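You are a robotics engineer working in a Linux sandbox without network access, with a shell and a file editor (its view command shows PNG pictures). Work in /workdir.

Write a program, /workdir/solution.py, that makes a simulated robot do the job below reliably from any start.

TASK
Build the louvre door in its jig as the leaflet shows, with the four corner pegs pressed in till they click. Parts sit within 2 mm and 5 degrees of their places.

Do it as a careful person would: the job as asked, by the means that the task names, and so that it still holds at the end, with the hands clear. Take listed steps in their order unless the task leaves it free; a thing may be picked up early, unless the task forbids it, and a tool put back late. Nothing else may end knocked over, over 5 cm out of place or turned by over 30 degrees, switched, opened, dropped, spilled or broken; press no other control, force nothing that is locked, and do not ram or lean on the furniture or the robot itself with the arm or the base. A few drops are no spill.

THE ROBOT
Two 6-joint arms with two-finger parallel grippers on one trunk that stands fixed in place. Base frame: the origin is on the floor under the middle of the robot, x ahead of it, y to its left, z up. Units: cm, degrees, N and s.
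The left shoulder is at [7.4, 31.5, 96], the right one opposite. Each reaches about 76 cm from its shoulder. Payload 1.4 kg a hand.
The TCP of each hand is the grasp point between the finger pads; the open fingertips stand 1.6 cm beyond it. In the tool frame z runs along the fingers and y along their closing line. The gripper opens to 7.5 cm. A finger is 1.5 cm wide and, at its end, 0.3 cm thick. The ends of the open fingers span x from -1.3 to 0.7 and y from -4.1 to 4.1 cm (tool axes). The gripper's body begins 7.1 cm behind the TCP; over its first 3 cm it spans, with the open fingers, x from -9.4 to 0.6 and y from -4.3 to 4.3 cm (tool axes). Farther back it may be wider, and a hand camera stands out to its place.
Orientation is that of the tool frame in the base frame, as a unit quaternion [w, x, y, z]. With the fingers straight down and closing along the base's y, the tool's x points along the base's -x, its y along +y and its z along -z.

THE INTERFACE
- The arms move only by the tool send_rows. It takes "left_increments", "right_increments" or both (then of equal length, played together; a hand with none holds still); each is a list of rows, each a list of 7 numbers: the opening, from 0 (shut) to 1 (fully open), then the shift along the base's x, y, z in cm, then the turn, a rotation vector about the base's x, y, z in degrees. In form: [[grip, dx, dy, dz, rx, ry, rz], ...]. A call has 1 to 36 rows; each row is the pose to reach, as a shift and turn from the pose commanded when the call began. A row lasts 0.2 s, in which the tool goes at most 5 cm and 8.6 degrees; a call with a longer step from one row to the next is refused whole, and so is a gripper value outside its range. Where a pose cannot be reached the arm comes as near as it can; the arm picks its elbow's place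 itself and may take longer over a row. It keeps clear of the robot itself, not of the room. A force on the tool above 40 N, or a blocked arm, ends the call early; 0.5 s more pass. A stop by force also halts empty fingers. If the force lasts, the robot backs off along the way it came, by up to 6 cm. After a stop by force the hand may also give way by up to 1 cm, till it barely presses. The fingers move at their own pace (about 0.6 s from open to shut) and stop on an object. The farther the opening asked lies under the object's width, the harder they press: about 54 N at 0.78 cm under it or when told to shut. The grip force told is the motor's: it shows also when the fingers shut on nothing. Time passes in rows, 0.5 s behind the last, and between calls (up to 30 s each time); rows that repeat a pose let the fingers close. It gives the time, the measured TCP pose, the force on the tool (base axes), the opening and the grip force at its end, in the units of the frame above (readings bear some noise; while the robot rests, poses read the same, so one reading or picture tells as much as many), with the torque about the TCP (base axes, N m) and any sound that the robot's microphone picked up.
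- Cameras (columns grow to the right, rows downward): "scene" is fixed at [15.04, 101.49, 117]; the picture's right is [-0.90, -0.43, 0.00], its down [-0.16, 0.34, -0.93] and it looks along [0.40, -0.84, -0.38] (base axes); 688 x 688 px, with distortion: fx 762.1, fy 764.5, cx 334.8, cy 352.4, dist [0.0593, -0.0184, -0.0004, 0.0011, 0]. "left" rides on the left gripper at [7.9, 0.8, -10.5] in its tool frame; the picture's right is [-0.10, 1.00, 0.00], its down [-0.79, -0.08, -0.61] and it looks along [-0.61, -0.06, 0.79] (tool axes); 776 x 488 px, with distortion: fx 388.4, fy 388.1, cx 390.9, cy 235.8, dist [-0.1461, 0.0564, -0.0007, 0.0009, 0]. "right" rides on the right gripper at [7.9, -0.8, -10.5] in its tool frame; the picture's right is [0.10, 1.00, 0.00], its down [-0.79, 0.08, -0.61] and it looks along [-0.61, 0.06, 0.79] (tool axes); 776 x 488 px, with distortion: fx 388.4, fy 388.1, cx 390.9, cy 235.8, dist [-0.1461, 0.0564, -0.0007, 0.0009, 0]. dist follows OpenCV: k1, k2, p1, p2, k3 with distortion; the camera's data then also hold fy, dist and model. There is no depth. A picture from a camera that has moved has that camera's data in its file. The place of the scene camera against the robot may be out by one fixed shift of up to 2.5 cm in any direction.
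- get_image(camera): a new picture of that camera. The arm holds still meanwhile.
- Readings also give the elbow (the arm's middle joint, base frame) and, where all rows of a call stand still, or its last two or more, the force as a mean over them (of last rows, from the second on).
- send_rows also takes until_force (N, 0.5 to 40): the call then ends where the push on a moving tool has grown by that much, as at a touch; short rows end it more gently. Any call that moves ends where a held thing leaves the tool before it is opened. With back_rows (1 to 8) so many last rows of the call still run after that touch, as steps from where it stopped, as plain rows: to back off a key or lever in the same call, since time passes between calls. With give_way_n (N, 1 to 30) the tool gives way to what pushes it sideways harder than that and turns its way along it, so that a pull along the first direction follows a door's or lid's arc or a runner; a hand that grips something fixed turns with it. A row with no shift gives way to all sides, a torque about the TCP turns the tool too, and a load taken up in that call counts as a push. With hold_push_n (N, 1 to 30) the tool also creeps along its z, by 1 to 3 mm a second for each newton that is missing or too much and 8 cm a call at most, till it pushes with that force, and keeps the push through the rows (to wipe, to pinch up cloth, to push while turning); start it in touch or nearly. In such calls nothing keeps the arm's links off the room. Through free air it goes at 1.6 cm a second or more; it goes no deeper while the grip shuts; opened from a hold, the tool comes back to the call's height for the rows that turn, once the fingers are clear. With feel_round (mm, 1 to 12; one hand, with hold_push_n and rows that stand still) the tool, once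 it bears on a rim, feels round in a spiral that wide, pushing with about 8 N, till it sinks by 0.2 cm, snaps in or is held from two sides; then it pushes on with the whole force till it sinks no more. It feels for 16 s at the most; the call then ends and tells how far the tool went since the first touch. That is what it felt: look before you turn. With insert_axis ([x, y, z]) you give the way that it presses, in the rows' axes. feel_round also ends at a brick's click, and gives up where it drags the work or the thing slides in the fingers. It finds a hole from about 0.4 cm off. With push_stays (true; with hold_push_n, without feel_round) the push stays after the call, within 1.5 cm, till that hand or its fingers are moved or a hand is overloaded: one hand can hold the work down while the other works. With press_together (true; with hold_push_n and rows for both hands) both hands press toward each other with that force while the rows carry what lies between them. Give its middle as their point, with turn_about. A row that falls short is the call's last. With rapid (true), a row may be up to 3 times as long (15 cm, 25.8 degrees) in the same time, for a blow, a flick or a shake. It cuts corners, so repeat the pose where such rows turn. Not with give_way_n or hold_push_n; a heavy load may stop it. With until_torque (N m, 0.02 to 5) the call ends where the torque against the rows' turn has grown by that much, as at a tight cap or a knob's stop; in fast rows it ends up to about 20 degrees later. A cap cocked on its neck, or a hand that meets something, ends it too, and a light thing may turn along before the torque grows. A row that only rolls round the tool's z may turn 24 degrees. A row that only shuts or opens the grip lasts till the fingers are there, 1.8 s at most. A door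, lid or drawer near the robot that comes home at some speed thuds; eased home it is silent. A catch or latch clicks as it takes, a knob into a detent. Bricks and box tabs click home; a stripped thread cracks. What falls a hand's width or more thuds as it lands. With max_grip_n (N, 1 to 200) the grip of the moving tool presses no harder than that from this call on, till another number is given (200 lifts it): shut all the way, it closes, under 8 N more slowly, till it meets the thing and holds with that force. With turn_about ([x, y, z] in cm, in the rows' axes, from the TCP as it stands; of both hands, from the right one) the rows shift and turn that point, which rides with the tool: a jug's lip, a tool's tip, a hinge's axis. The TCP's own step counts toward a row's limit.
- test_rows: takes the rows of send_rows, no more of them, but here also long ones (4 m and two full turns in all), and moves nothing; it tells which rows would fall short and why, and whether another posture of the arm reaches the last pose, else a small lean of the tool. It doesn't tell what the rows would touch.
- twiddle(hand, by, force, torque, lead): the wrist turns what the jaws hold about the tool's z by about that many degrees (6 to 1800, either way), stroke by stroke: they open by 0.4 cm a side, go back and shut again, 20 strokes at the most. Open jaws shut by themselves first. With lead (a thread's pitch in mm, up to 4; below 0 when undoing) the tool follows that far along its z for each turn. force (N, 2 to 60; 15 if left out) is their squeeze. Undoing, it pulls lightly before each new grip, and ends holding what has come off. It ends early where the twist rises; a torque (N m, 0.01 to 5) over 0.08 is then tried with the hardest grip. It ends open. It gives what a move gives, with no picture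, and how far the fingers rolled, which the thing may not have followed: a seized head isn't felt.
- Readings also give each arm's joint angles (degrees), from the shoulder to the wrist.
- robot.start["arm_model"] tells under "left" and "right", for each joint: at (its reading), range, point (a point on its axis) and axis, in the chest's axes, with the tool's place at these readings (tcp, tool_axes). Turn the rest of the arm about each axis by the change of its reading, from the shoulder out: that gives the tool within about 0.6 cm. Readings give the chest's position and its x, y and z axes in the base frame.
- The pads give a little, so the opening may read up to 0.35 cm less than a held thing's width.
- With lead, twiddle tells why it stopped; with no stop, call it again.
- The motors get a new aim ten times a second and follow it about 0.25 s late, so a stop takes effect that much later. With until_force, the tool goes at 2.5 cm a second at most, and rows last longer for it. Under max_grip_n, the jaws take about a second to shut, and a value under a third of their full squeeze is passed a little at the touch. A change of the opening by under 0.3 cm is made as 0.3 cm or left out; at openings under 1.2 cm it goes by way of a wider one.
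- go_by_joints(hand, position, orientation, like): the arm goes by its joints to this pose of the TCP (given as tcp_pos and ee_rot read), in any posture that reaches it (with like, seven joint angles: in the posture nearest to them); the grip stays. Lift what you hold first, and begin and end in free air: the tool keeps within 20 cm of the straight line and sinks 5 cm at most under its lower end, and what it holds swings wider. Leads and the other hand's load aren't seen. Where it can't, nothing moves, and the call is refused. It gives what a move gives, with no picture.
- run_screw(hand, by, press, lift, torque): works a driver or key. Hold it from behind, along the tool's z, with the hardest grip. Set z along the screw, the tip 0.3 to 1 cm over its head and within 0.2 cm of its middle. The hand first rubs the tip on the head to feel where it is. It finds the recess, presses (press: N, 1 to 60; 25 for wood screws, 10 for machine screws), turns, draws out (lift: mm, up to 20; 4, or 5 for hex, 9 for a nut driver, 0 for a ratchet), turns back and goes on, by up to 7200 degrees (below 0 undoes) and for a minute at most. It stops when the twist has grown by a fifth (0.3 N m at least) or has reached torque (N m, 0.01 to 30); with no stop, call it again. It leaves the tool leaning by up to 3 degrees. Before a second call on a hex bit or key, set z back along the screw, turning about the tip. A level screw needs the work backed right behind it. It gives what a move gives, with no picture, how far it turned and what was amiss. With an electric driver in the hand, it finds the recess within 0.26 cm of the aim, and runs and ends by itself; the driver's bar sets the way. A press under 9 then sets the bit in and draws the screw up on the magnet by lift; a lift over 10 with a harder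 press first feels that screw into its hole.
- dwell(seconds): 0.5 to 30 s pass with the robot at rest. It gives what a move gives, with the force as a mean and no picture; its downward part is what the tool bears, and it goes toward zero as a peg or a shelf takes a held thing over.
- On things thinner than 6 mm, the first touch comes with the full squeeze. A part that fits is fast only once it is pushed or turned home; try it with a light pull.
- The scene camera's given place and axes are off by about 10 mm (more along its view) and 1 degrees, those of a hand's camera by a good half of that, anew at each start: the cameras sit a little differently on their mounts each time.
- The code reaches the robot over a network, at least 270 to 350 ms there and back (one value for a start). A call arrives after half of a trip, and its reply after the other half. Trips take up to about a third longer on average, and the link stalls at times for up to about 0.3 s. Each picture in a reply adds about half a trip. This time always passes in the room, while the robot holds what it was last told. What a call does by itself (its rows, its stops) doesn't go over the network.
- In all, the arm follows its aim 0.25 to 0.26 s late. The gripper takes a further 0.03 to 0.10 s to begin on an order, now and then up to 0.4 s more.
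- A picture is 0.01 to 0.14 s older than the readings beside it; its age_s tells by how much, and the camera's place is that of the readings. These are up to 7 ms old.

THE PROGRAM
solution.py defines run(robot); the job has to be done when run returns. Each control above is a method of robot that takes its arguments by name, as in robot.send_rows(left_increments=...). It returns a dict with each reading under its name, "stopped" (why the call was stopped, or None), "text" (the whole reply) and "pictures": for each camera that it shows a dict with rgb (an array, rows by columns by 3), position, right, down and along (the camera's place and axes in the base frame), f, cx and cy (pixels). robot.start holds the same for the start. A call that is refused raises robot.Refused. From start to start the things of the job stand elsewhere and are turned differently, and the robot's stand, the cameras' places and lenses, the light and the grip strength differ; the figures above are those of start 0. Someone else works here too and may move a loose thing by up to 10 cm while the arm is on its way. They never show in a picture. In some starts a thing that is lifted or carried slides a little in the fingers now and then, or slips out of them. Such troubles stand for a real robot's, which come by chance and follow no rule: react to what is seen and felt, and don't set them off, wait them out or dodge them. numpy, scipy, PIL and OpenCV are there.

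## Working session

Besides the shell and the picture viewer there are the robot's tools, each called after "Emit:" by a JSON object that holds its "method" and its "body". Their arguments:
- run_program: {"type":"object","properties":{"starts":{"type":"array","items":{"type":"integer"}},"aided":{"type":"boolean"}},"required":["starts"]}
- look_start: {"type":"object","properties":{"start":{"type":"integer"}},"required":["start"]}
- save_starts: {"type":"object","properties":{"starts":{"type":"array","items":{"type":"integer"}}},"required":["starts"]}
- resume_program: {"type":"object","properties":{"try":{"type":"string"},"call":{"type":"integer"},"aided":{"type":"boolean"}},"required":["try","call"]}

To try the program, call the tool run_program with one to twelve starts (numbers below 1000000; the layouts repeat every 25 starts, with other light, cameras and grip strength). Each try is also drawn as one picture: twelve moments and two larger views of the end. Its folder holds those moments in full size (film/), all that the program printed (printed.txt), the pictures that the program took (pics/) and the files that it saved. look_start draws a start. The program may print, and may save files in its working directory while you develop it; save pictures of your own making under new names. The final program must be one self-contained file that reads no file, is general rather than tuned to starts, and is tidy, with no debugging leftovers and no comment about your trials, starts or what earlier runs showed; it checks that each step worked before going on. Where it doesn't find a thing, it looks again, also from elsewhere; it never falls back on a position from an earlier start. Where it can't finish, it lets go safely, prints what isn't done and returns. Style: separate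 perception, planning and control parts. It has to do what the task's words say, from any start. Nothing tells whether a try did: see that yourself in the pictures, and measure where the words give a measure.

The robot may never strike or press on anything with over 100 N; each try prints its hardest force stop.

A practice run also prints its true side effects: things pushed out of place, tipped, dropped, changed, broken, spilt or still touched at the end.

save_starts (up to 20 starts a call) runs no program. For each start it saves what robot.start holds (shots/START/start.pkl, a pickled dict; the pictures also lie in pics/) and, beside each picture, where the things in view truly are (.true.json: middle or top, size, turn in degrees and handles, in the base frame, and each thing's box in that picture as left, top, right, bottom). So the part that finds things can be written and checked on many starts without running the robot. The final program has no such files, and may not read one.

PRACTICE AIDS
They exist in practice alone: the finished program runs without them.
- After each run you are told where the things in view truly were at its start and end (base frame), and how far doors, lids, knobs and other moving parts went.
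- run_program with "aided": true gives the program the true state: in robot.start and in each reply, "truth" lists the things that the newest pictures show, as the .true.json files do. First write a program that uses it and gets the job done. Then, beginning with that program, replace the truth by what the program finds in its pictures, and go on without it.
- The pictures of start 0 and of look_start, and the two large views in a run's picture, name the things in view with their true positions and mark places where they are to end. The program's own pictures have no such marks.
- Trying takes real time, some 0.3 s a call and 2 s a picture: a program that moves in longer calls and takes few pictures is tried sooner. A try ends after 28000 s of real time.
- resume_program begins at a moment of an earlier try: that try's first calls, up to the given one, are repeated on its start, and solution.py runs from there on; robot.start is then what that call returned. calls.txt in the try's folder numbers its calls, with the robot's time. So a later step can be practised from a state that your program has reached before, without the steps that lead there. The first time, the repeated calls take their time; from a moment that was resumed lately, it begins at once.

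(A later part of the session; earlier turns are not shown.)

```bash
cd /workdir && cat src/a_geometry.py src/c_arm.py src/e_parts.py
```

```text
"""Build the louvre door in its jig: stiles, rails, pegs, slats, cover strips.

Parts of this file: geometry, shapes, arm model, perception, planning, control, the job.
Lengths are in cm, angles in degrees.  A pose is a 4 x 4 matrix; a twist is a shift and a rotation vector.
"""
import contextlib
import copy
import dataclasses
import functools
import itertools

import cv2
import numpy as np
from scipy.spatial.transform import Rotation

HANDS = ("left", "right")
OTHER = {"left": "right", "right": "left"}
UP = np.array([0.0, 0.0, 1.0])
RANDOM = np.random.default_rng(0)


class Trouble(Exception):
    """A step did not work out."""


# ======================================================================================
# Geometry
# ======================================================================================

def rot(x=0.0, y=0.0, z=0.0):
    """Rotation matrix of a rotation vector."""
    return cv2.Rodrigues(np.radians([x, y, z]))[0]


def rotvec(matrix):
    return np.degrees(Rotation.from_matrix(matrix).as_rotvec())


def pose(position=(0, 0, 0), matrix=None):
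    out = np.eye(4)
    out[:3, 3] = position
    if matrix is not None:
        out[:3, :3] = matrix
    return out


def shift(x=0.0, y=0.0, z=0.0):
    return pose((x, y, z))


def turn(x=0.0, y=0.0, z=0.0):
    return pose(matrix=rot(x, y, z))


def inverse(a):
    return np.linalg.inv(a)


def apply(a, points):
    return np.asarray(points, float) @ a[:3, :3].T + a[:3, 3]


def from_twist(twist):
    return pose(twist[:3], rot(*twist[3:]))


def to_twist(a):
    return np.r_[a[:3, 3], rotvec(a[:3, :3])]


def between(a, b, share):
    """The pose that lies this share of the way from a to b."""
    return a @ from_twist(to_twist(inverse(a) @ b) * share)


def heading(a):
    return np.degrees(np.arctan2(a[1, 0], a[0, 0]))


def tilt(a):
    return np.degrees(np.arccos(np.clip(a[2, 2], -1, 1)))


def level(a, z=None):
    """The same place and heading, lying flat."""
    return pose((a[0, 3], a[1, 3], a[2, 3] if z is None else z), rot(z=heading(a)))


def spread(*sigmas):
    """Covariance of a twist with these six standard deviations."""
    return np.diag(np.square(np.array(sigmas, float)))


def carry_spread(cov, frame):
    """Covariance of a twist about `frame`, as seen in the frame that `frame` is given in."""
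    adjoint = np.zeros((6, 6))
    adjoint[:3, :3] = adjoint[3:, 3:] = frame[:3, :3]
    adjoint[:3, 3:] = np.radians(np.cross(frame[:3, 3], frame[:3, :3].T).T)
    return adjoint @ cov @ adjoint.T


class Blocks:
    """A set of boxes, each with a pose of its middle and its half sizes."""

    def __init__(self, poses=(), halves=()):
        self.poses = np.array(poses, float).reshape(-1, 4, 4)
        self.halves = np.array(halves, float).reshape(-1, 3)

    @staticmethod
    def box(corner, opposite, frame=None):
        corner, opposite = np.array(corner, float), np.array(opposite, float)
        middle = pose((corner + opposite) / 2)
        return Blocks([middle if frame is None else frame @ middle], [np.abs(opposite - corner) / 2])

    def __add__(self, other):
        return Blocks(np.concatenate([self.poses, other.poses]), np.concatenate([self.halves, other.halves]))

    def moved(self, a):
        return Blocks(a @ self.poses, self.halves)

    def local(self, points):
        return (points[None] - self.poses[:, None, :3, 3]) @ self.poses[:, :3, :3]

    def near(self, point, radius):
        keep = self.distances(np.array([point]))[:, 0] < radius
        return Blocks(self.poses[keep], self.halves[keep])

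    def distances(self, points):
        """Signed distance of each point from each box."""
        over = np.abs(self.local(points)) - self.halves[:, None]
        return np.linalg.norm(np.maximum(over, 0), axis=2) + np.minimum(over.max(2), 0)

    def distance(self, points):
        return self.distances(points).min(0, initial=99.0)

    def hide(self, points, eye, slack=0.03):
        """Which points cannot be seen from the eye."""
        start = self.local(points)
        way = self.local(np.array([eye])) - start
        way[np.abs(way) < 1e-9] = 1e-9
        half = self.halves[:, None] - slack
        one, two = (-half - start) / way, (half - start) / way
        enter, leave = np.minimum(one, two).max(2), np.maximum(one, two).min(2)
        return ((enter < leave) & (leave > 0) & (enter < 1)).any(0)


# ======================================================================================
# Arm model
# ======================================================================================

SIDE = {"left": 1, "right": -1}
JOINT_LOW = np.array([-148.0, -88, 2, -88, 2, -118])
JOINT_HIGH = np.array([173.0, 118, 175, 88, 178, 118])
JOINT_STIFFNESS = np.array([90.0, 110, 85, 10, 10, 10])  # N m per radian
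SHOULDER_OFFSET, UPPER_ARM, FOREARM, ELBOW_BEND, WRIST_LINK = 2.0, 26.4, 25.225, 13.76, 7.4
WRIST_TO_TCP = np.array([4.4, 0, 16.6])


def arm_base(hand):
    return np.array([6.0, 30.0 * SIDE[hand], 96.0])


def arm_points(hand, joints):
    """Shoulder, elbow, wrist pitch joint and wrist middle, and the tool's axes."""
    side = SIDE[hand]
    swing = rot(z=-side * joints[0])
    pitches = np.radians([joints[1], joints[1] + joints[2] - ELBOW_BEND, joints[1] + joints[2] + joints[3]])
    links = np.array([UPPER_ARM, FOREARM, WRIST_LINK])[:, None] * np.c_[np.sin(pitches), np.zeros(3), np.cos(pitches)]
    points = np.cumsum(np.vstack([[SHOULDER_OFFSET, 0, 0], links]), 0) @ swing.T + arm_base(hand)
    axes = swing @ rot(y=np.degrees(pitches[2])) @ rot(x=-side * (joints[4] - 90)) @ rot(z=-side * joints[5])
    return points, axes


def forward(hand, joints):
    points, axes = arm_points(hand, joints)
    return pose(points[3] + axes @ WRIST_TO_TCP, axes)


def backward(hand, tools):
    """Joint angles for one tool pose or an array of them; the elbow is straight where it is out of reach."""
    side, axes = SIDE[hand], tools[..., :3, :3]
    wrist = tools[..., :3, 3] - axes @ WRIST_TO_TCP - arm_base(hand)
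    swing = np.arctan2(wrist[..., 1], wrist[..., 0])
    cos, sin = np.cos(swing)[..., None], np.sin(swing)[..., None]
    outward, across = cos * axes[..., 0, :] + sin * axes[..., 1, :], cos * axes[..., 1, :] - sin * axes[..., 0, :]
    pitch = np.arctan2(outward[..., 2], axes[..., 2, 2]) % (2 * np.pi)
    out = np.hypot(wrist[..., 0], wrist[..., 1]) - SHOULDER_OFFSET - WRIST_LINK * np.sin(pitch)
    up = wrist[..., 2] - WRIST_LINK * np.cos(pitch)
    bend = np.clip((out ** 2 + up ** 2 - UPPER_ARM ** 2 - FOREARM ** 2) / (2 * UPPER_ARM * FOREARM), -1, 1)
    elbow = np.arccos(bend)
    lift = np.arctan2(out, up) - np.arctan2(FOREARM * np.sin(elbow), UPPER_ARM + FOREARM * bend)
    elbow = elbow + np.radians(ELBOW_BEND)
    return np.degrees(np.stack([-side * swing, lift, elbow, pitch - lift - elbow,
                                np.pi / 2 + side * np.arcsin(np.clip(across[..., 2], -1, 1)),
                                -side * np.arctan2(across[..., 0], across[..., 1])], -1))


def give(hand, joints, force):
    """By how much the soft joints yield when the fingertips push with this force."""
    tips = np.array([apply(forward(hand, joints + step), (0, 0, FINGER_TIP)) for step in np.vstack([np.zeros(6), np.eye(6) * 0.01])])
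    torques = np.degrees(tips[1:] - tips[0]) @ force
    return np.degrees(torques / JOINT_STIFFNESS)


def joint_room(joints):
    """Degrees left to the nearest joint limit or to a straight elbow; negative if there is none."""
    room = np.minimum(joints - JOINT_LOW, JOINT_HIGH - joints).min(-1)
    return np.minimum(room, (joints[..., 2] - ELBOW_BEND - 10) / 2)


class Calibration:
    """Maps joint readings to true tool poses: joint offsets, sag and the arm's foot, learnt from sightings of the jig."""

    ARM_SIGMAS = [1.5, 1.5, 1.5, 2.5, 2.5, 3.5] + [0.7, 0.7, 1.5, 1.0] + [0.5, 0.4, 0.3, 0.6, 0.6, 0.3]
    SIZE = len(ARM_SIGMAS)

    def __init__(self):
        self.state = np.zeros(2 * self.SIZE + 3)
        self.cov = np.diag(np.square(self.ARM_SIGMAS * 2 + [1.0] * 3))
        self.forget_jig(np.eye(4))

    def forget_jig(self, guess):
        self.state[-3:] = guess[0, 3], guess[1, 3], heading(guess)
        self.hold_jig()
        self.loosen_jig(5, 10)

    def hold_jig(self):
        self.cov[-3:], self.cov[:, -3:] = 0, 0

    def loosen_jig(self, distance, angle):
        self.cov[-3:, -3:] += np.diag(np.square([distance, distance, angle]))

    def jig(self, state=None):
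        x, y, yaw = (self.state if state is None else state)[-3:]
        return pose((x, y, JIG_FLOOR), rot(z=yaw))

    def tool(self, hand, joints, state=None):
        own = (self.state if state is None else state)[self.SIZE * HANDS.index(hand):][:self.SIZE]
        points, axes = arm_points(hand, joints)
        weight = points[3] + 5 * axes[:, 2]
        hinge = np.cross([0, 0, 1], points[0] - arm_base(hand)) / SHOULDER_OFFSET
        hinges = np.array([hinge, hinge, hinge, -SIDE[hand] * np.cross(hinge, points[3] - points[2]) / WRIST_LINK])
        levers = np.einsum("ij,ij->i", np.cross(weight - points, [0, 0, -1]), hinges)
        sag = np.r_[0, own[6:10] * (levers - [35, 25, 0, 0]) / [20, 20, 12, 12], 0]
        foot = pose(arm_base(hand))
        return foot @ from_twist(own[10:]) @ inverse(foot) @ forward(hand, joints + own[:6] + sag)

    def truly(self, hand, reading):
        """The true pose of the tool for a pose that is read."""
        joints = backward(hand, reading)
        return self.tool(hand, joints) @ inverse(forward(hand, joints)) @ reading

    def as_read(self, hand, tool):
        """The pose that is read when the tool truly has this one."""
        reading = tool
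        for _ in range(4):
            reading = tool @ inverse(self.truly(hand, reading)) @ reading
        return reading

    def room(self, hand, tools):
        """About how far the joints stay from their limits at these true poses."""
        joints = backward(hand, tools)
        return np.minimum(joint_room(joints), joint_room(joints - self.state[self.SIZE * HANDS.index(hand):][:6]))

    def slopes(self, function):
        here = inverse(function(self.state))
        return np.stack([to_twist(here @ function(self.state + step)) / 0.01
                         for step in np.eye(len(self.state)) * 0.01], 1)

    def tool_spread(self, hand, joints):
        """How far the tool may be from where it is thought to be, relative to the jig."""
        slopes = self.slopes(lambda state: inverse(self.jig(state)) @ self.tool(hand, joints, state))
        return slopes @ self.cov @ slopes.T

    def learn(self, hand, joints, tool_in_jig, cov):
        """Take in one measured pose of the tool relative to the jig."""
        def predicted(state):
            return inverse(self.jig(state)) @ self.tool(hand, joints, state)

        before = self.state.copy()
        for _ in range(2):
            slopes = self.slopes(predicted)
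            miss = to_twist(inverse(predicted(self.state)) @ tool_in_jig) + slopes @ (self.state - before)
            gain = self.cov @ slopes.T @ np.linalg.inv(slopes @ self.cov @ slopes.T + cov)
            self.state = before + gain @ miss
        self.cov = self.cov - gain @ slopes @ self.cov
        self.cov = (self.cov + self.cov.T) / 2


# ======================================================================================
# The parts and their seats
# ======================================================================================

def is_jig_green(rgb):
    return (rgb[..., 1] > rgb[..., 0] - 4) & (rgb[..., 1] > 60)


def is_pale_wood(rgb):
    return (rgb[..., 0] > 110) & (rgb[..., 1] > 0.68 * rgb[..., 0])


def is_brown_wood(rgb):
    return (rgb[..., 0] > 40) & (rgb[..., 1] < 0.86 * rgb[..., 0]) & (rgb[..., 2] > 0.25 * rgb[..., 0])


def is_any_wood(rgb):
    return is_pale_wood(rgb) | is_brown_wood(rgb)


def is_jig_or_door(rgb):
    return is_jig_green(rgb) | is_any_wood(rgb)


def is_dark_wood(rgb):
    return (rgb[..., 0] < 210) & (rgb[..., 1] < 0.74 * rgb[..., 0]) & (rgb[..., 2] > 0.2 * rgb[..., 0])


@dataclasses.dataclass(eq=False)
class Kind:
    """A sort of part."""

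    name: str
    count: int
    shape: Shape
    size: tuple             # half sizes
    has_colour: object
    symmetries: list        # the turns that leave it as it is
    askew: tuple            # how far it may be off a level rest: height, roll, pitch
    least_share: float      # of its edges that the pictures must show
    grip_depth: float = 0   # of the fingertips under its top
    grip_offset: float = 0  # from its middle toward the camera, so that an end is in view

    @property
    def lies(self):
        """The ways in which it may lie: rolls about its length that look alike from above, and the height of its top."""
        if self is PEG:
            return [((0,), 0.5)]
        if self is STRIP:
            return [((0, 180, 38, -38), 1.5), ((90, -90), 3.4)]
        return [((0,), 2.6), ((90,), 0.6)] if self is SLAT else [((0, 180), 2.8), ((90, -90), 3.6)]

    @property
    def corners(self):
        return np.array(list(itertools.product(BOTH, BOTH, BOTH))) * self.size

    def coloured(self, view, place, others):
        """The share of the points on the part's top that have its colour."""
        length, width, _ = np.minimum(self.size, 9)
        along = np.linspace(-0.8, 0.8, 12) * length
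        points = apply(place, np.c_[along, np.resize([0.3, -0.3], 12) * width, 0 * along])
        points[:, 2] += 0.85 / np.max(np.abs(place[2, :3]) / self.size) if self is not PEG else 0.15
        points = points[view.shows(points) & ~others.hide(points, view.camera[:3, 3])]
        return min(1.0, self.has_colour(view.colours(points)).mean() / 0.8) if len(points) else 1.0


AS_IT_IS, END_FOR_END = [np.eye(4)], [np.eye(4), turn(z=180)]
ANY_WAY = END_FOR_END + [turn(x=180), turn(y=180)]
ROUND = [end @ turn(x=angle) for end in END_FOR_END for angle in range(0, 360, 10)]

LEFT_STILE = Kind("left stile", 1, stile_shape(1), (14.5, 1.8, 1.4), is_pale_wood, AS_IT_IS, (0.25, 2, 2), 0.7, 1.7, 2.5)
RIGHT_STILE = Kind("right stile", 1, stile_shape(-1), (14.5, 1.8, 1.4), is_pale_wood, AS_IT_IS, (0.25, 2, 2), 0.7, 1.7, 2.5)
RAIL = Kind("rail", 2, rail_shape(), (11.5, 1.8, 1.4), is_pale_wood, END_FOR_END, (0.25, 2, 2), 0.7, 1.7, 4.5)
PEG = Kind("peg", 4, PegShape(), (1.5, 0.49, 0.49), is_dark_wood, ROUND, (0.35, 0.01, 7), 0.48, 0.95, 0.0)
SLAT = Kind("slat", 10, slat_shape(), (8.65, 0.31, 1.3), is_pale_wood, ANY_WAY, (0.25, 3, 1), 0.55, 1.2, 3.0)
STRIP = Kind("cover strip", 2, strip_shape(), (10.8, 1.7, 0.42), is_brown_wood, END_FOR_END, (0.4, 8, 3), 0.6, 0.75, 4.5)
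TRAY = Kind("tray", 1, tray_shape(), (9.5, 1.18, 0.5), is_any_wood, AS_IT_IS, (0.2, 0.5, 0.5), 0.55)


class Part:
    """A loose part: its pose in the base frame, how sure that is, and how well the pictures bore it out."""

    def __init__(self, kind, place, cov):
        self.kind, self.pose, self.cov = kind, place, cov
        self.hits = self.seen = self.looks = 0
        self.sought = False

    @property
    def blocks(self):
        return self.kind.shape.blocks.moved(self.pose)

    @property
    def spine(self):
        return apply(self.pose, np.outer(np.linspace(-0.9, 0.9, 9), (self.kind.size[0], 0, 0)))

    @property
    def share(self):
        return self.hits / max(self.seen, 1)

    @property
    def merit(self):
        return self.hits - 0.8 * (self.seen - self.hits)

    def overlaps(self, other):
        """Whether this is only another reading of the other part, at much the same place."""
        lifts = np.outer(np.arange(-2, 2.1, 0.5), (0, 0, 1))
        body = Blocks([other.pose], [other.kind.size])
        return np.mean(np.min([body.distance(self.spine + lift) for lift in lifts], 0) < 0.3) > 0.3


# How a part is led into its seat: one end goes in first and finds its stop, then the rest follows.
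# Each station gives the shift along and across the part, the height, the dip of the first end, and the roll.
LEAD_IN = {
    "stile": [(-0.45, -0.4, 2.4, 3.2, 0), (-0.45, -0.4, 1.05, 3.2, 0), (0.6, -0.4, 1.0, 3.2, 0),
              (0.55, -0.4, 0.35, 0, 0), (0.3, 0.7, 0.3, 0, 0), (0.1, 0.6, -0.6, 0, 0), (0, 0.3, -0.8, 0, 0)],
    "rail": [(-0.35, -0.5, 2.7, 4, 8), (-0.35, -0.5, 1.45, 4, 8), (0.7, -0.5, 1.35, 4, 8), (0.7, -0.5, 0.8, 0, 8),
             (0.4, 0.5, 0.6, 0, 2), (0.2, 0.4, -0.6, 0, 0), (-0.2, 0, -1.2, 0, -1), (0, 0, -1.2, 0, 0)],
    "peg": [(-0.45, 0, 1.5, 20, 0), (-0.45, 0, 0.2, 20, 0), (0.4, 0, 0.1, 20, 0), (0.3, 0, -0.1, 10, 0),
            (0.2, 0, -0.3, 0, 0), (0, 0, -0.8, 0, 0)],
    "slat": [(-0.3, 0, 4.0, 4, 0), (-0.3, 0, 2.7, 4, 0), (0.45, 0, 2.7, 4, 0),
             (0.45, 0, 1.7, 0, 0), (0, 0, 1.0, 0, 0), (0, 0, -0.6, 0, 0)],
    "strip": [(0, -0.4, 1.9, 0, 18), (0, -0.4, 0.55, 0, 18), (0, 0.4, 0.45, 0, 18), (0, 0.3, 0.2, 0, 9),
              (0, 0.15, -0.1, 0, 0), (0, 0, -1.0, 0, 0)],
}


class Seat:
    """A part's place in the jig's frame, with the parts that guide it there and the side on which it has a stop."""

    def __init__(self, name, kind, nominal, lead_in, guides=(), stop_side=1):
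        self.name, self.kind, self.nominal = name, kind, nominal
        self.lead_in, self.guides, self.stop_side = lead_in, guides, stop_side
        self.taken, self.done, self.presses = None, False, 0

    def stations(self, tool):
        """The tool's poses on the way in, for a tool that has this pose once the part is home."""
        if self.kind is PEG:
            lean = tool[:3, 2] + 0.1 * tool[:3, 0]
            foot = shift(*self.pose[:3, 3] - (0, 0, PegShape.HALF)) @ turn(z=np.degrees(np.arctan2(lean[1], lean[0])))
        else:
            foot = self.pose @ shift(z=self.kind.shape.points[:, 2].min())
        return np.array([foot @ shift(along, self.stop_side * across, height) @ turn(y=dip) @ turn(x=-self.stop_side * roll)
                         for along, across, height, dip, roll in self.lead_in]) @ inverse(foot) @ tool

    @property
    def pose(self):
        """Where the part belongs, given where its guides have come to lie."""
        moves = [to_twist(inverse(self.nominal) @ level(guide.taken @ inverse(guide.nominal), 0) @ self.nominal)
                 for guide in self.guides]
        return self.nominal @ from_twist(np.mean(moves, 0)) if moves else self.nominal

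    @property
    def poses(self):
        return [self.pose @ symmetry for symmetry in self.kind.symmetries]

    @property
    def way_out(self):
        return UP if self.kind is PEG else self.pose[:3, 2]

    def height_of(self, place):
        """How far a part with this pose stands out of the seat; being aside counts, too."""
        home = self.turned_like(self.pose, place)
        marks = np.outer(BOTH, (1.5, 0, 0)) if self.kind is PEG else self.kind.corners
        offsets = apply(place, marks) - apply(home, marks)
        heights = offsets @ self.way_out
        return max(heights.max(), np.linalg.norm(offsets - np.outer(heights, self.way_out), axis=1).max() - 0.35)

    def note(self, place):
        """A part with this pose has been seen to sit here."""
        place = self.turned_like(place, self.nominal)
        self.taken = place if self.kind in (PEG, SLAT) else level(place, self.nominal[2, 3])

    def turned_like(self, seat_pose, place):
        """The one among the equal poses in this seat that is nearest to the given pose."""
        return max((seat_pose @ symmetry for symmetry in self.kind.symmetries),
                   key=lambda option: np.sum(option[:3, :3] * place[:3, :3]))


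def leaflet_steps():
    """The seats, step by step."""
    sides, ends = {"left": 1, "right": -1}, {"far": 1, "near": -1}
    stiles = [Seat(f"{side} stile", kind, shift(0, 9.7 * sides[side], 1.4), LEAD_IN["stile"], (), sides[side])
              for side, kind in zip(sides, (LEFT_STILE, RIGHT_STILE))]
    rails = [Seat(f"{end} rail", RAIL, shift(12.7 * ends[end], 0, 1.4) @ turn(z=90), LEAD_IN["rail"], stiles, ends[end])
             for end in ends]
    pegs = [Seat(f"{end} {side} peg", PEG, shift(12.7 * ends[end], 9.7 * sides[side], 3.6) @ turn(y=90), LEAD_IN["peg"], [rail])
            for end, rail in zip(ends, rails) for side in sides]
    slats = [Seat(f"slat {k + 1}", SLAT, shift(9 - 2 * k, 0, 1.65) @ turn(y=-SLANT) @ turn(z=90), LEAD_IN["slat"], stiles)
             for k in range(SLAT.count)]
    strips = [Seat(f"{side} cover strip", STRIP, shift(0, 9.7 * sides[side], DOOR_TOP + 0.42), LEAD_IN["strip"], [stile])
              for side, stile in zip(sides, stiles)]
    return stiles, rails, pegs, slats, strips
```

```bash
cd /workdir && cat src/h_control.py src/j_handler.py
```

```text
# ======================================================================================
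# Control: one arm with its gripper and camera
# ======================================================================================

FULL_OPENING, NARROW = 7.5, 1.3
FLEX = 0.08  # cm per N by which the arm bends without its motors reading it
JOINT_LAG = np.array([0.1, 0.33, 0.15, 0.2, 0.2, 0.1])


class Arm:
    """Moves are given as true poses of the tool; the calibration turns them into what the motors read."""

    def __init__(self, robot, hand, calibration):
        self.robot, self.hand, self.calibration = robot, hand, calibration
        self.note(robot.start)
        self.aim, self.lead, self.opening = self.reading, np.zeros(6), self.width
        self.given_mount = inverse(self.reading) @ picture_pose(robot.start["pictures"][hand])
        self.mount = self.given_mount

    def note(self, reply):
        w, x, y, z = reply[f"{self.hand}_ee_rot"]
        self.reading = pose(reply[f"{self.hand}_tcp_pos"], Rotation.from_quat([x, y, z, w]).as_matrix())
        self.width, self.force, self.reply = reply[f"{self.hand}_gripper_width"], reply[f"{self.hand}_contact_force"], reply

    @property
    def tool(self):
        return self.calibration.truly(self.hand, self.reading)

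    def as_read(self, tool):
        return self.calibration.as_read(self.hand, tool)

    def reaches(self, tool, room=2.0):
        return joint_room(backward(self.hand, self.as_read(tool))) > room

    def rows(self, readings):
        """Rows for as many of these poses as one call takes; each joint is led by what friction holds it back."""
        def led(reading):
            joints = backward(self.hand, reading)
            return forward(self.hand, joints + self.lead) @ inverse(forward(self.hand, joints)) @ reading

        start, rows = led(self.aim), []
        for reading in readings[:36]:
            if np.linalg.norm(rotvec(reading[:3, :3] @ start[:3, :3].T)) > 125:
                break
            change = backward(self.hand, reading) - backward(self.hand, self.aim)
            self.aim, self.lead = reading, np.clip(self.lead + 2 * change, -JOINT_LAG, JOINT_LAG)
            at = led(reading)
            rows.append(np.r_[self.opening / FULL_OPENING, at[:3, 3] - start[:3, 3], rotvec(at[:3, :3] @ start[:3, :3].T)])
        return np.round(rows, 4).tolist()

    def play(self, readings, **options):
        """Send these poses as rows; tells whether they all ran."""
        while readings:
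            aim, rows = self.aim, self.rows(readings)
            try:
                reply = self.robot.send_rows(**{f"{self.hand}_increments": rows}, **options)
            except self.robot.Refused as refusal:
                self.aim = aim
                raise Trouble(f"a move was refused: {refusal}") from refusal
            self.note(reply)
            if reply["stopped"] or any("out of reach" in key for key in reply):
                self.aim, self.lead = self.reading, np.zeros(6)
                return False
            readings = readings[len(rows):]
        return True

    def trace(self, tools, step=2.0, **options):
        """Go through these poses in straight lines."""
        return self.play(self.bridge(map(self.as_read, tools), step), **options)

    def move(self, tool, step=2.0, **options):
        return self.trace([tool], step, **options)

    def miss(self, tool, points):
        return np.linalg.norm(apply(self.tool, points) - apply(tool, points), axis=1).max()

    def settle(self, tool, points=((0, 0, FINGER_TIP),), tolerance=0.12, tries=4):
        """In free air: correct the aim until these points of the tool are where they should be."""
        for _ in range(tries):
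            if self.miss(tool, points) < tolerance:
                break
            self.aim = between(self.aim, self.reading, 0.65)
            self.move(tool)

    def push(self, tool, force):
        """Aim so far beyond this pose that the fingertips, held there, push with this force."""
        reading = self.as_read(tool)
        joints = backward(self.hand, reading)
        aim = forward(self.hand, joints + give(self.hand, joints, force)) @ inverse(forward(self.hand, joints)) @ reading
        return self.play(self.bridge([aim], 0.6))

    def haul(self, end):
        """Drag what the fingers hold to this pose, with as much force as that takes."""
        start = wanted = here = self.tool
        way, force = (end - start)[:3, 3], np.zeros(3)
        length = np.linalg.norm(way)
        for _ in range(int(length) + 16):
            here = shift(*-FLEX * force) @ self.tool
            gone = (here - start)[:3, 3] @ way / length
            force += 1.5 * (wanted - here)[:3, 3]
            LOG("   haul", round(gone, 1), force, (wanted - here)[:3, 3], self.force)  # dev
            wanted = between(start, end, np.clip((gone + 1.2) / length, 0, 1))
            if gone > length - 0.25 or np.linalg.norm(force) > 30 or not self.push(shift(*FLEX * force) @ wanted, force):
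                break
        self.move(here, step=1.0)

    def press(self, tool):
        """Bear down from this pose ever harder, following what gives way; tells whether it clicked."""
        wanted, force = tool, 0.0
        for _ in range(24):
            force = max(0.0, force + 6 * min(0.55, self.tool[2, 3] - wanted[2, 3]))
            wanted = shift(z=self.tool[2, 3] - 0.55 - tool[2, 3]) @ tool
            moved = self.push(wanted, -force * UP)
            LOG("   press", round(force, 1), apply(self.tool, (0, 0, 1.6)) - apply(tool, (0, 0, 1.6)), self.force)  # dev
            if "snap" in self.reply.get("heard", ""):
                return True
            if not moved or force > 42 or self.force[2] > 32 or np.linalg.norm((self.tool - tool)[:2] @ FINGERTIPS[:, 3]) > 1.6:
                break
        return False

    def grip(self, opening, **options):
        self.opening = opening
        self.play([self.aim], **options)

    def travel(self, tool, obstacles, load, opening):
        """Go to a pose by the shortest way that is free, carrying these points or else with this opening."""
        widest = max(self.width, opening)

        def gap(reading):
            return min(clearance(self.calibration.truly(self.hand, reading), widest, obstacles, load),
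                       clearance(reading, widest, CHEST))

        end = self.as_read(tool)
        needed, tried = min(1.2, gap(self.aim) - 0.1, gap(end) - 0.1), []
        for path in routes(self.hand, self.aim, end):
            tried.append((min(map(gap, path)), path))
            if tried[-1][0] > needed:
                break
        least, path = max(tried, key=lambda entry: entry[0])
        if least < min(needed, 0):
            raise Trouble("no free way for the arm")
        self.opening = opening if load is None else self.opening
        if not self.play(self.bridge(path + [end])):
            if load is not None or "left the tool" not in str(self.reply["stopped"]):
                self.move(shift(2, 0, 4) @ self.tool)
                raise Trouble("the arm was stopped on its way")
            self.travel(tool, obstacles, load, opening)

    def bridge(self, path, step=4.3):
        """The same path with rows put in where a step is too long."""
        rows = [self.aim]
        for reading in path:
            move = to_twist(inverse(rows[-1]) @ reading)
            count = int(max(np.linalg.norm(move[:3]) / step, np.linalg.norm(move[3:]) / min(6.8, 3 * step))) + 1
            rows += [between(rows[-1], reading, row / count) for row in range(1, count + 1)]
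        return rows[1:]

    def look(self):
        picture = self.robot.get_image(camera=self.hand)["pictures"][self.hand]
        self.reading = picture_pose(picture) @ inverse(self.given_mount)
        return View(picture, self.tool, self.mount, self.width, self.hand, self.reading)

    def find_camera(self, pictures):
        """Find where the camera truly sits from the fingers in these pictures, each given with its opening."""
        prior = carry_spread(spread(0.3, 0.3, 0.8, 0.35, 0.35, 0.35), self.given_mount)
        place, cov = np.eye(4), prior
        for picture, opening in pictures:
            fit = locate(View(picture, np.eye(4), self.given_mount), finger_shape(self.hand, opening), place, cov, searches=4)
            if fit.share > 0.6:
                place, cov = fit.pose, fit.cov
        self.mount = inverse(place) @ self.given_mount
        return cov is not prior


# ======================================================================================
# Control: taking, laying down, inserting and pressing parts, and shifting the jig
# ======================================================================================

class Lost(Trouble):
    """A part is not where it should be."""

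    def __init__(self, kind, near):
        super().__init__(f"a {kind.name} was lost")
        self.kind, self.near = kind, near


class Handler:
    def __init__(self, rig, scout):
        self.rig, self.scout, self.scene = rig, scout, rig.scene

    def pick(self, plan):
        """Take the part and lift it; from then on plan.held is its pose in the tool frame."""
        scene, part, kind = self.scene, plan.part, plan.part.kind
        arm = self.rig.go(plan.hand, shift(z=HOVER) @ part.pose @ inverse(plan.held), plan.opening)
        place = scene.sight_close(arm.look(), part, scene.obstacles(part))
        scene.parts.remove(part)
        if place is None and not part.sought:
            raise Lost(kind, part.pose[:3, 3])
        part.pose = part.pose if place is None else place
        tool = part.pose @ inverse(plan.held)
        above = shift(z=kind.grip_depth + 0.5) @ tool
        arm.move(above)
        arm.settle(above, tolerance=0.18)
        on_ground = kind is PEG or tilt(part.pose) > 20
        if on_ground:
            arm.move(shift(z=-0.45) @ tool, step=0.5)
        else:
            arm.move(tool, step=0.8)
            arm.settle(tool, tolerance=0.2, tries=2)
        LOG("    at grip", to_twist(inverse(tool) @ arm.tool))  # dev
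        if on_ground and kind is STRIP or plan.roll and kind is SLAT:
            arm.grip(0, max_grip_n=4)
            LOG(f"    light width {arm.width:.2f}", to_twist(inverse(tool) @ arm.tool))  # dev
        plan.held = centred(kind, inverse(arm.tool) @ part.pose)
        if plan.roll and kind is SLAT:
            arm.move(shift(z=1.6) @ tool, step=0.4)
        arm.grip(0, max_grip_n=200)
        if abs(arm.width - plan.width + 0.12) > 0.3:
            LOG(f"    width {arm.width:.2f}")  # dev
            scene.failed_grips.append(tool)
            arm.grip(max(plan.opening, arm.width + 0.6))
            arm.move(shift(z=HOVER) @ tool)
            raise Lost(kind, part.pose[:3, 3])
        scene.load = plan
        if scene.vacant is None:
            scene.vacant = level(part.pose, part.pose[2, 3] - kind.size[2])
        arm.move(shift(z=HOVER) @ tool, step=1.2)
        self.check_load()

    def check_load(self):
        load = self.scene.load
        arm = self.rig.arms[load.hand]
        if arm.width < load.width - 0.4:
            self.scene.load = None
            raise Lost(load.part.kind, (arm.tool @ load.held)[:3, 3])

    def carry(self, tool):
        """Bring the held part to this pose of the tool, and see how it sits in the fingers; gives a picture from there."""
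        scene, load = self.scene, self.scene.load
        arm = self.rig.go(load.hand, shift(z=1.0) @ tool @ shift(1.0, 0.6, 0))
        before = arm.look()
        arm.move(tool)
        view = arm.look()
        self.check_load()
        load.has_slid |= scene.sight_load(view.in_common(before))
        return view

    def hand_over(self, seat):
        """Let the other hand take the held part, in a way that suits this seat."""
        scene, load = self.scene, self.scene.load
        plan = plan_hand_over(scene, load, seat)
        if plan is None:
            self.put_back()
            raise Trouble(f"the {seat.name} cannot be handed over")
        LOG("== hand over", round(plan.cost, 1), plan.part.pose[:3, 3], (plan.part.pose @ inverse(load.held))[:3, 2], (plan.part.pose @ inverse(plan.held))[:3, 2], "held", plan.held[:3, 3], plan.held[:3, 0])  # dev
        self.carry(plan.part.pose @ inverse(load.held))
        giver, taker = self.rig.arms[load.hand], self.rig.arms[plan.hand]
        part = Part(seat.kind, giver.tool @ load.held, spread(0.7, 0.7, 0.7, 3, 3, 3))
        others, tool = gripper_blocks(load.width).moved(giver.tool), part.pose @ inverse(plan.held)
        self.rig.busy.add(plan.hand)
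        taker.travel(tool @ shift(z=-DRAW_BACK), scene.obstacles() + others + part.blocks, None, plan.opening)
        for back in (HOVER + 2, HOVER - 1):
            taker.move(tool @ shift(z=-back))
            place = scene.sight_close(taker.look(), part, others.moved(part.pose @ inverse(giver.tool @ load.held)))
            if place is None:
                taker.move(tool @ shift(z=-DRAW_BACK))
                raise Trouble(f"the {seat.name} is not seen in the other hand")
            part.pose, part.cov, tool = place, spread(0.1, 0.1, 0.1, 1, 1, 1), place @ inverse(plan.held)
        taker.settle(tool @ shift(z=-2.2), tolerance=0.18)
        taker.move(tool, step=0.8)
        taker.settle(tool, tolerance=0.2, tries=2)
        plan.held = centred(seat.kind, inverse(taker.tool) @ part.pose)
        LOG("    at grip", to_twist(inverse(tool) @ taker.tool))  # dev
        taker.grip(0, max_grip_n=200)
        taken = abs(taker.width - plan.width + 0.12) < 0.3
        leaver = giver if taken else taker
        leaver.grip(leaver.width + 1.6)
        leaver.move(leaver.tool @ shift(z=-DRAW_BACK))
        if not taken:
            raise Trouble(f"the other hand did not get hold of the {seat.name}")
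        plan.part.pose, scene.load = spare_place(scene, plan), plan
        self.check_load()

    def sight_target(self, tool, sure):
        """Look at the held part and at the door from this pose; gives the picture and the jig's pose as it shows it."""
        view = self.carry(tool)
        return view, self.scout.sight_jig(view, 0.5 if sure else 0.7)

    def release(self, away):
        """Ease off, open and draw back this way."""
        load, self.scene.load = self.scene.load, None
        arm = self.rig.arms[load.hand]
        tool = arm.tool
        arm.move(tool)
        arm.grip(load.width + (0.6 if load.part.kind is SLAT else 1.2))
        arm.move(shift(*away * HOVER) @ tool, step=1.0)
        return arm.look()

    def lay_down(self, place):
        """Put the held part down with this pose, and see how it has come to lie."""
        load, kind = self.scene.load, self.scene.load.part.kind
        arm = self.rig.go(load.hand, shift(z=HOVER / 2) @ place @ inverse(load.held))
        arm.settle(shift(z=HOVER / 2) @ place @ inverse(load.held))
        arm.move(shift(z=-0.35) @ place @ inverse(load.held), step=0.7)
        self.check_load()
        view = self.release(UP)
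        part = Part(kind, place, carry_spread(spread(0.4, 0.8, 0.04, 0.5, 0.5, 1 + 10 / kind.size[0]), pose(matrix=place[:3, :3].T @ level(place)[:3, :3])))
        fit = self.scene.follow(part, [view], self.scene.obstacles())
        LOG(f"    laid v{view.number}", fit and (fit.count, round(fit.share, 2), to_twist(inverse(place) @ fit.pose)))  # dev
        if fit is None:
            raise Lost(kind, place[:3, 3])
        self.scene.add(part)

    def relay(self, sure):
        """Lay the held part on the jig's panel."""
        load = self.scene.load
        _, jig = self.sight_target(shift(z=HOVER) @ self.scene.jig @ load.target @ inverse(load.held), sure)
        self.lay_down(jig @ load.target)

    def put_back(self):
        """Put the held part down where it was taken."""
        load = self.scene.load
        self.carry(shift(z=HOVER) @ load.part.pose @ inverse(load.held))
        self.lay_down(load.part.pose)

    def insert(self, sure):
        """Lead the held part into its seat and let go of it there."""
        scene, load = self.scene, self.scene.load
        seat, kind = load.seat, load.part.kind

        def home():
            return seat.turned_like(seat.pose, load.target)

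        def stations(jig):
            return jig @ seat.stations(home() @ inverse(load.held))

        def off():  # dev
            t, p = jig @ home(), arm.tool @ load.held  # dev
            s = (jig @ seat.pose)[:3, :3]  # dev
            return np.r_[s.T @ (p[:3, 3] - t[:3, 3]), s.T @ rotvec(p[:3, :3] @ t[:3, :3].T)]  # dev

        arm = self.rig.arms[load.hand]
        for _ in range(2):
            view, jig = self.sight_target(shift(z=1.0) @ stations(scene.jig)[0], sure)
            scene.sight_guides(view, jig, seat)
            above, *onward = path = stations(jig)
            if load.has_slid and not all(map(arm.reaches, path)):
                break
            arm.move(above, step=0.8)
            arm.settle(above, apply(load.held, kind.corners), tolerance=0.15)
            LOG("   above  ", off())  # dev
            for tool in onward:
                if not arm.move(tool, step=0.4):
                    break
                LOG("   station", off())  # dev
            self.check_load()
            if seat.height_of(inverse(jig) @ arm.tool @ load.held) < 0.42:
                seat.note(seat.pose)
                return self.release(jig[:3, :3] @ seat.way_out)
            arm.look()  # dev
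            arm.move(shift(*jig[:3, :3] @ seat.way_out * 1.5) @ arm.tool, step=0.8)
            arm.move(shift(z=1.0) @ above, step=0.8)
        self.put_back()
        raise Trouble(f"the {seat.name} does not go in")

    def press(self, point):
        """Press on a point of the door with the shut fingertips; gives a picture from there and whether it clicked."""
        scene = self.scene
        hand, tool = next(press_poses(scene, point), (None, None))
        if hand is None:
            raise Trouble("the place to press on is out of reach")
        arm = self.rig.go(hand, shift(z=3) @ scene.jig @ tool, opening=0)
        tool = self.scout.sight_jig(arm.look()) @ tool
        arm.move(shift(z=0.7) @ tool)
        arm.settle(shift(z=0.7) @ tool)
        clicked = arm.press(tool)
        arm.move(arm.tool, step=1.0)
        arm.move(shift(z=3) @ tool, step=1.0)
        return arm.look(), clicked

    def shift_jig(self, goal, tolerance=1.0):
        """Slide the jig on its mat, stroke by stroke."""
        scene = self.scene
        for _ in range(7):
            LOG("   jig", scene.jig[:2, 3], round(heading(scene.jig), 1), "miss", round(jig_miss(scene.jig, goal), 1))  # dev
            if jig_miss(scene.jig, goal) < tolerance:
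                return
            hand, tool, opening, end = plan_haul(scene, goal, [hand for hand in HANDS if self.rig.carried(hand) is None])
            arm = self.rig.go(hand, shift(z=HOVER) @ scene.jig @ tool, opening)
            jig = scene.sight_jig(arm.look())
            if jig is not None:
                arm.move(shift(z=2) @ jig @ tool)
                arm.settle(shift(z=2) @ jig @ tool)
                arm.move(jig @ tool, step=0.8)
                arm.settle(jig @ tool, tolerance=0.2, tries=2)
                arm.grip(0, max_grip_n=200)
                held = inverse(arm.tool) @ jig
                arm.haul(end @ inverse(jig @ tool) @ arm.tool)
                scene.calibration.forget_jig(arm.tool @ held)
                arm.grip(opening)
                arm.move(shift(z=HOVER) @ arm.tool, step=1.0)
            self.scout.find_jig(hand)
```

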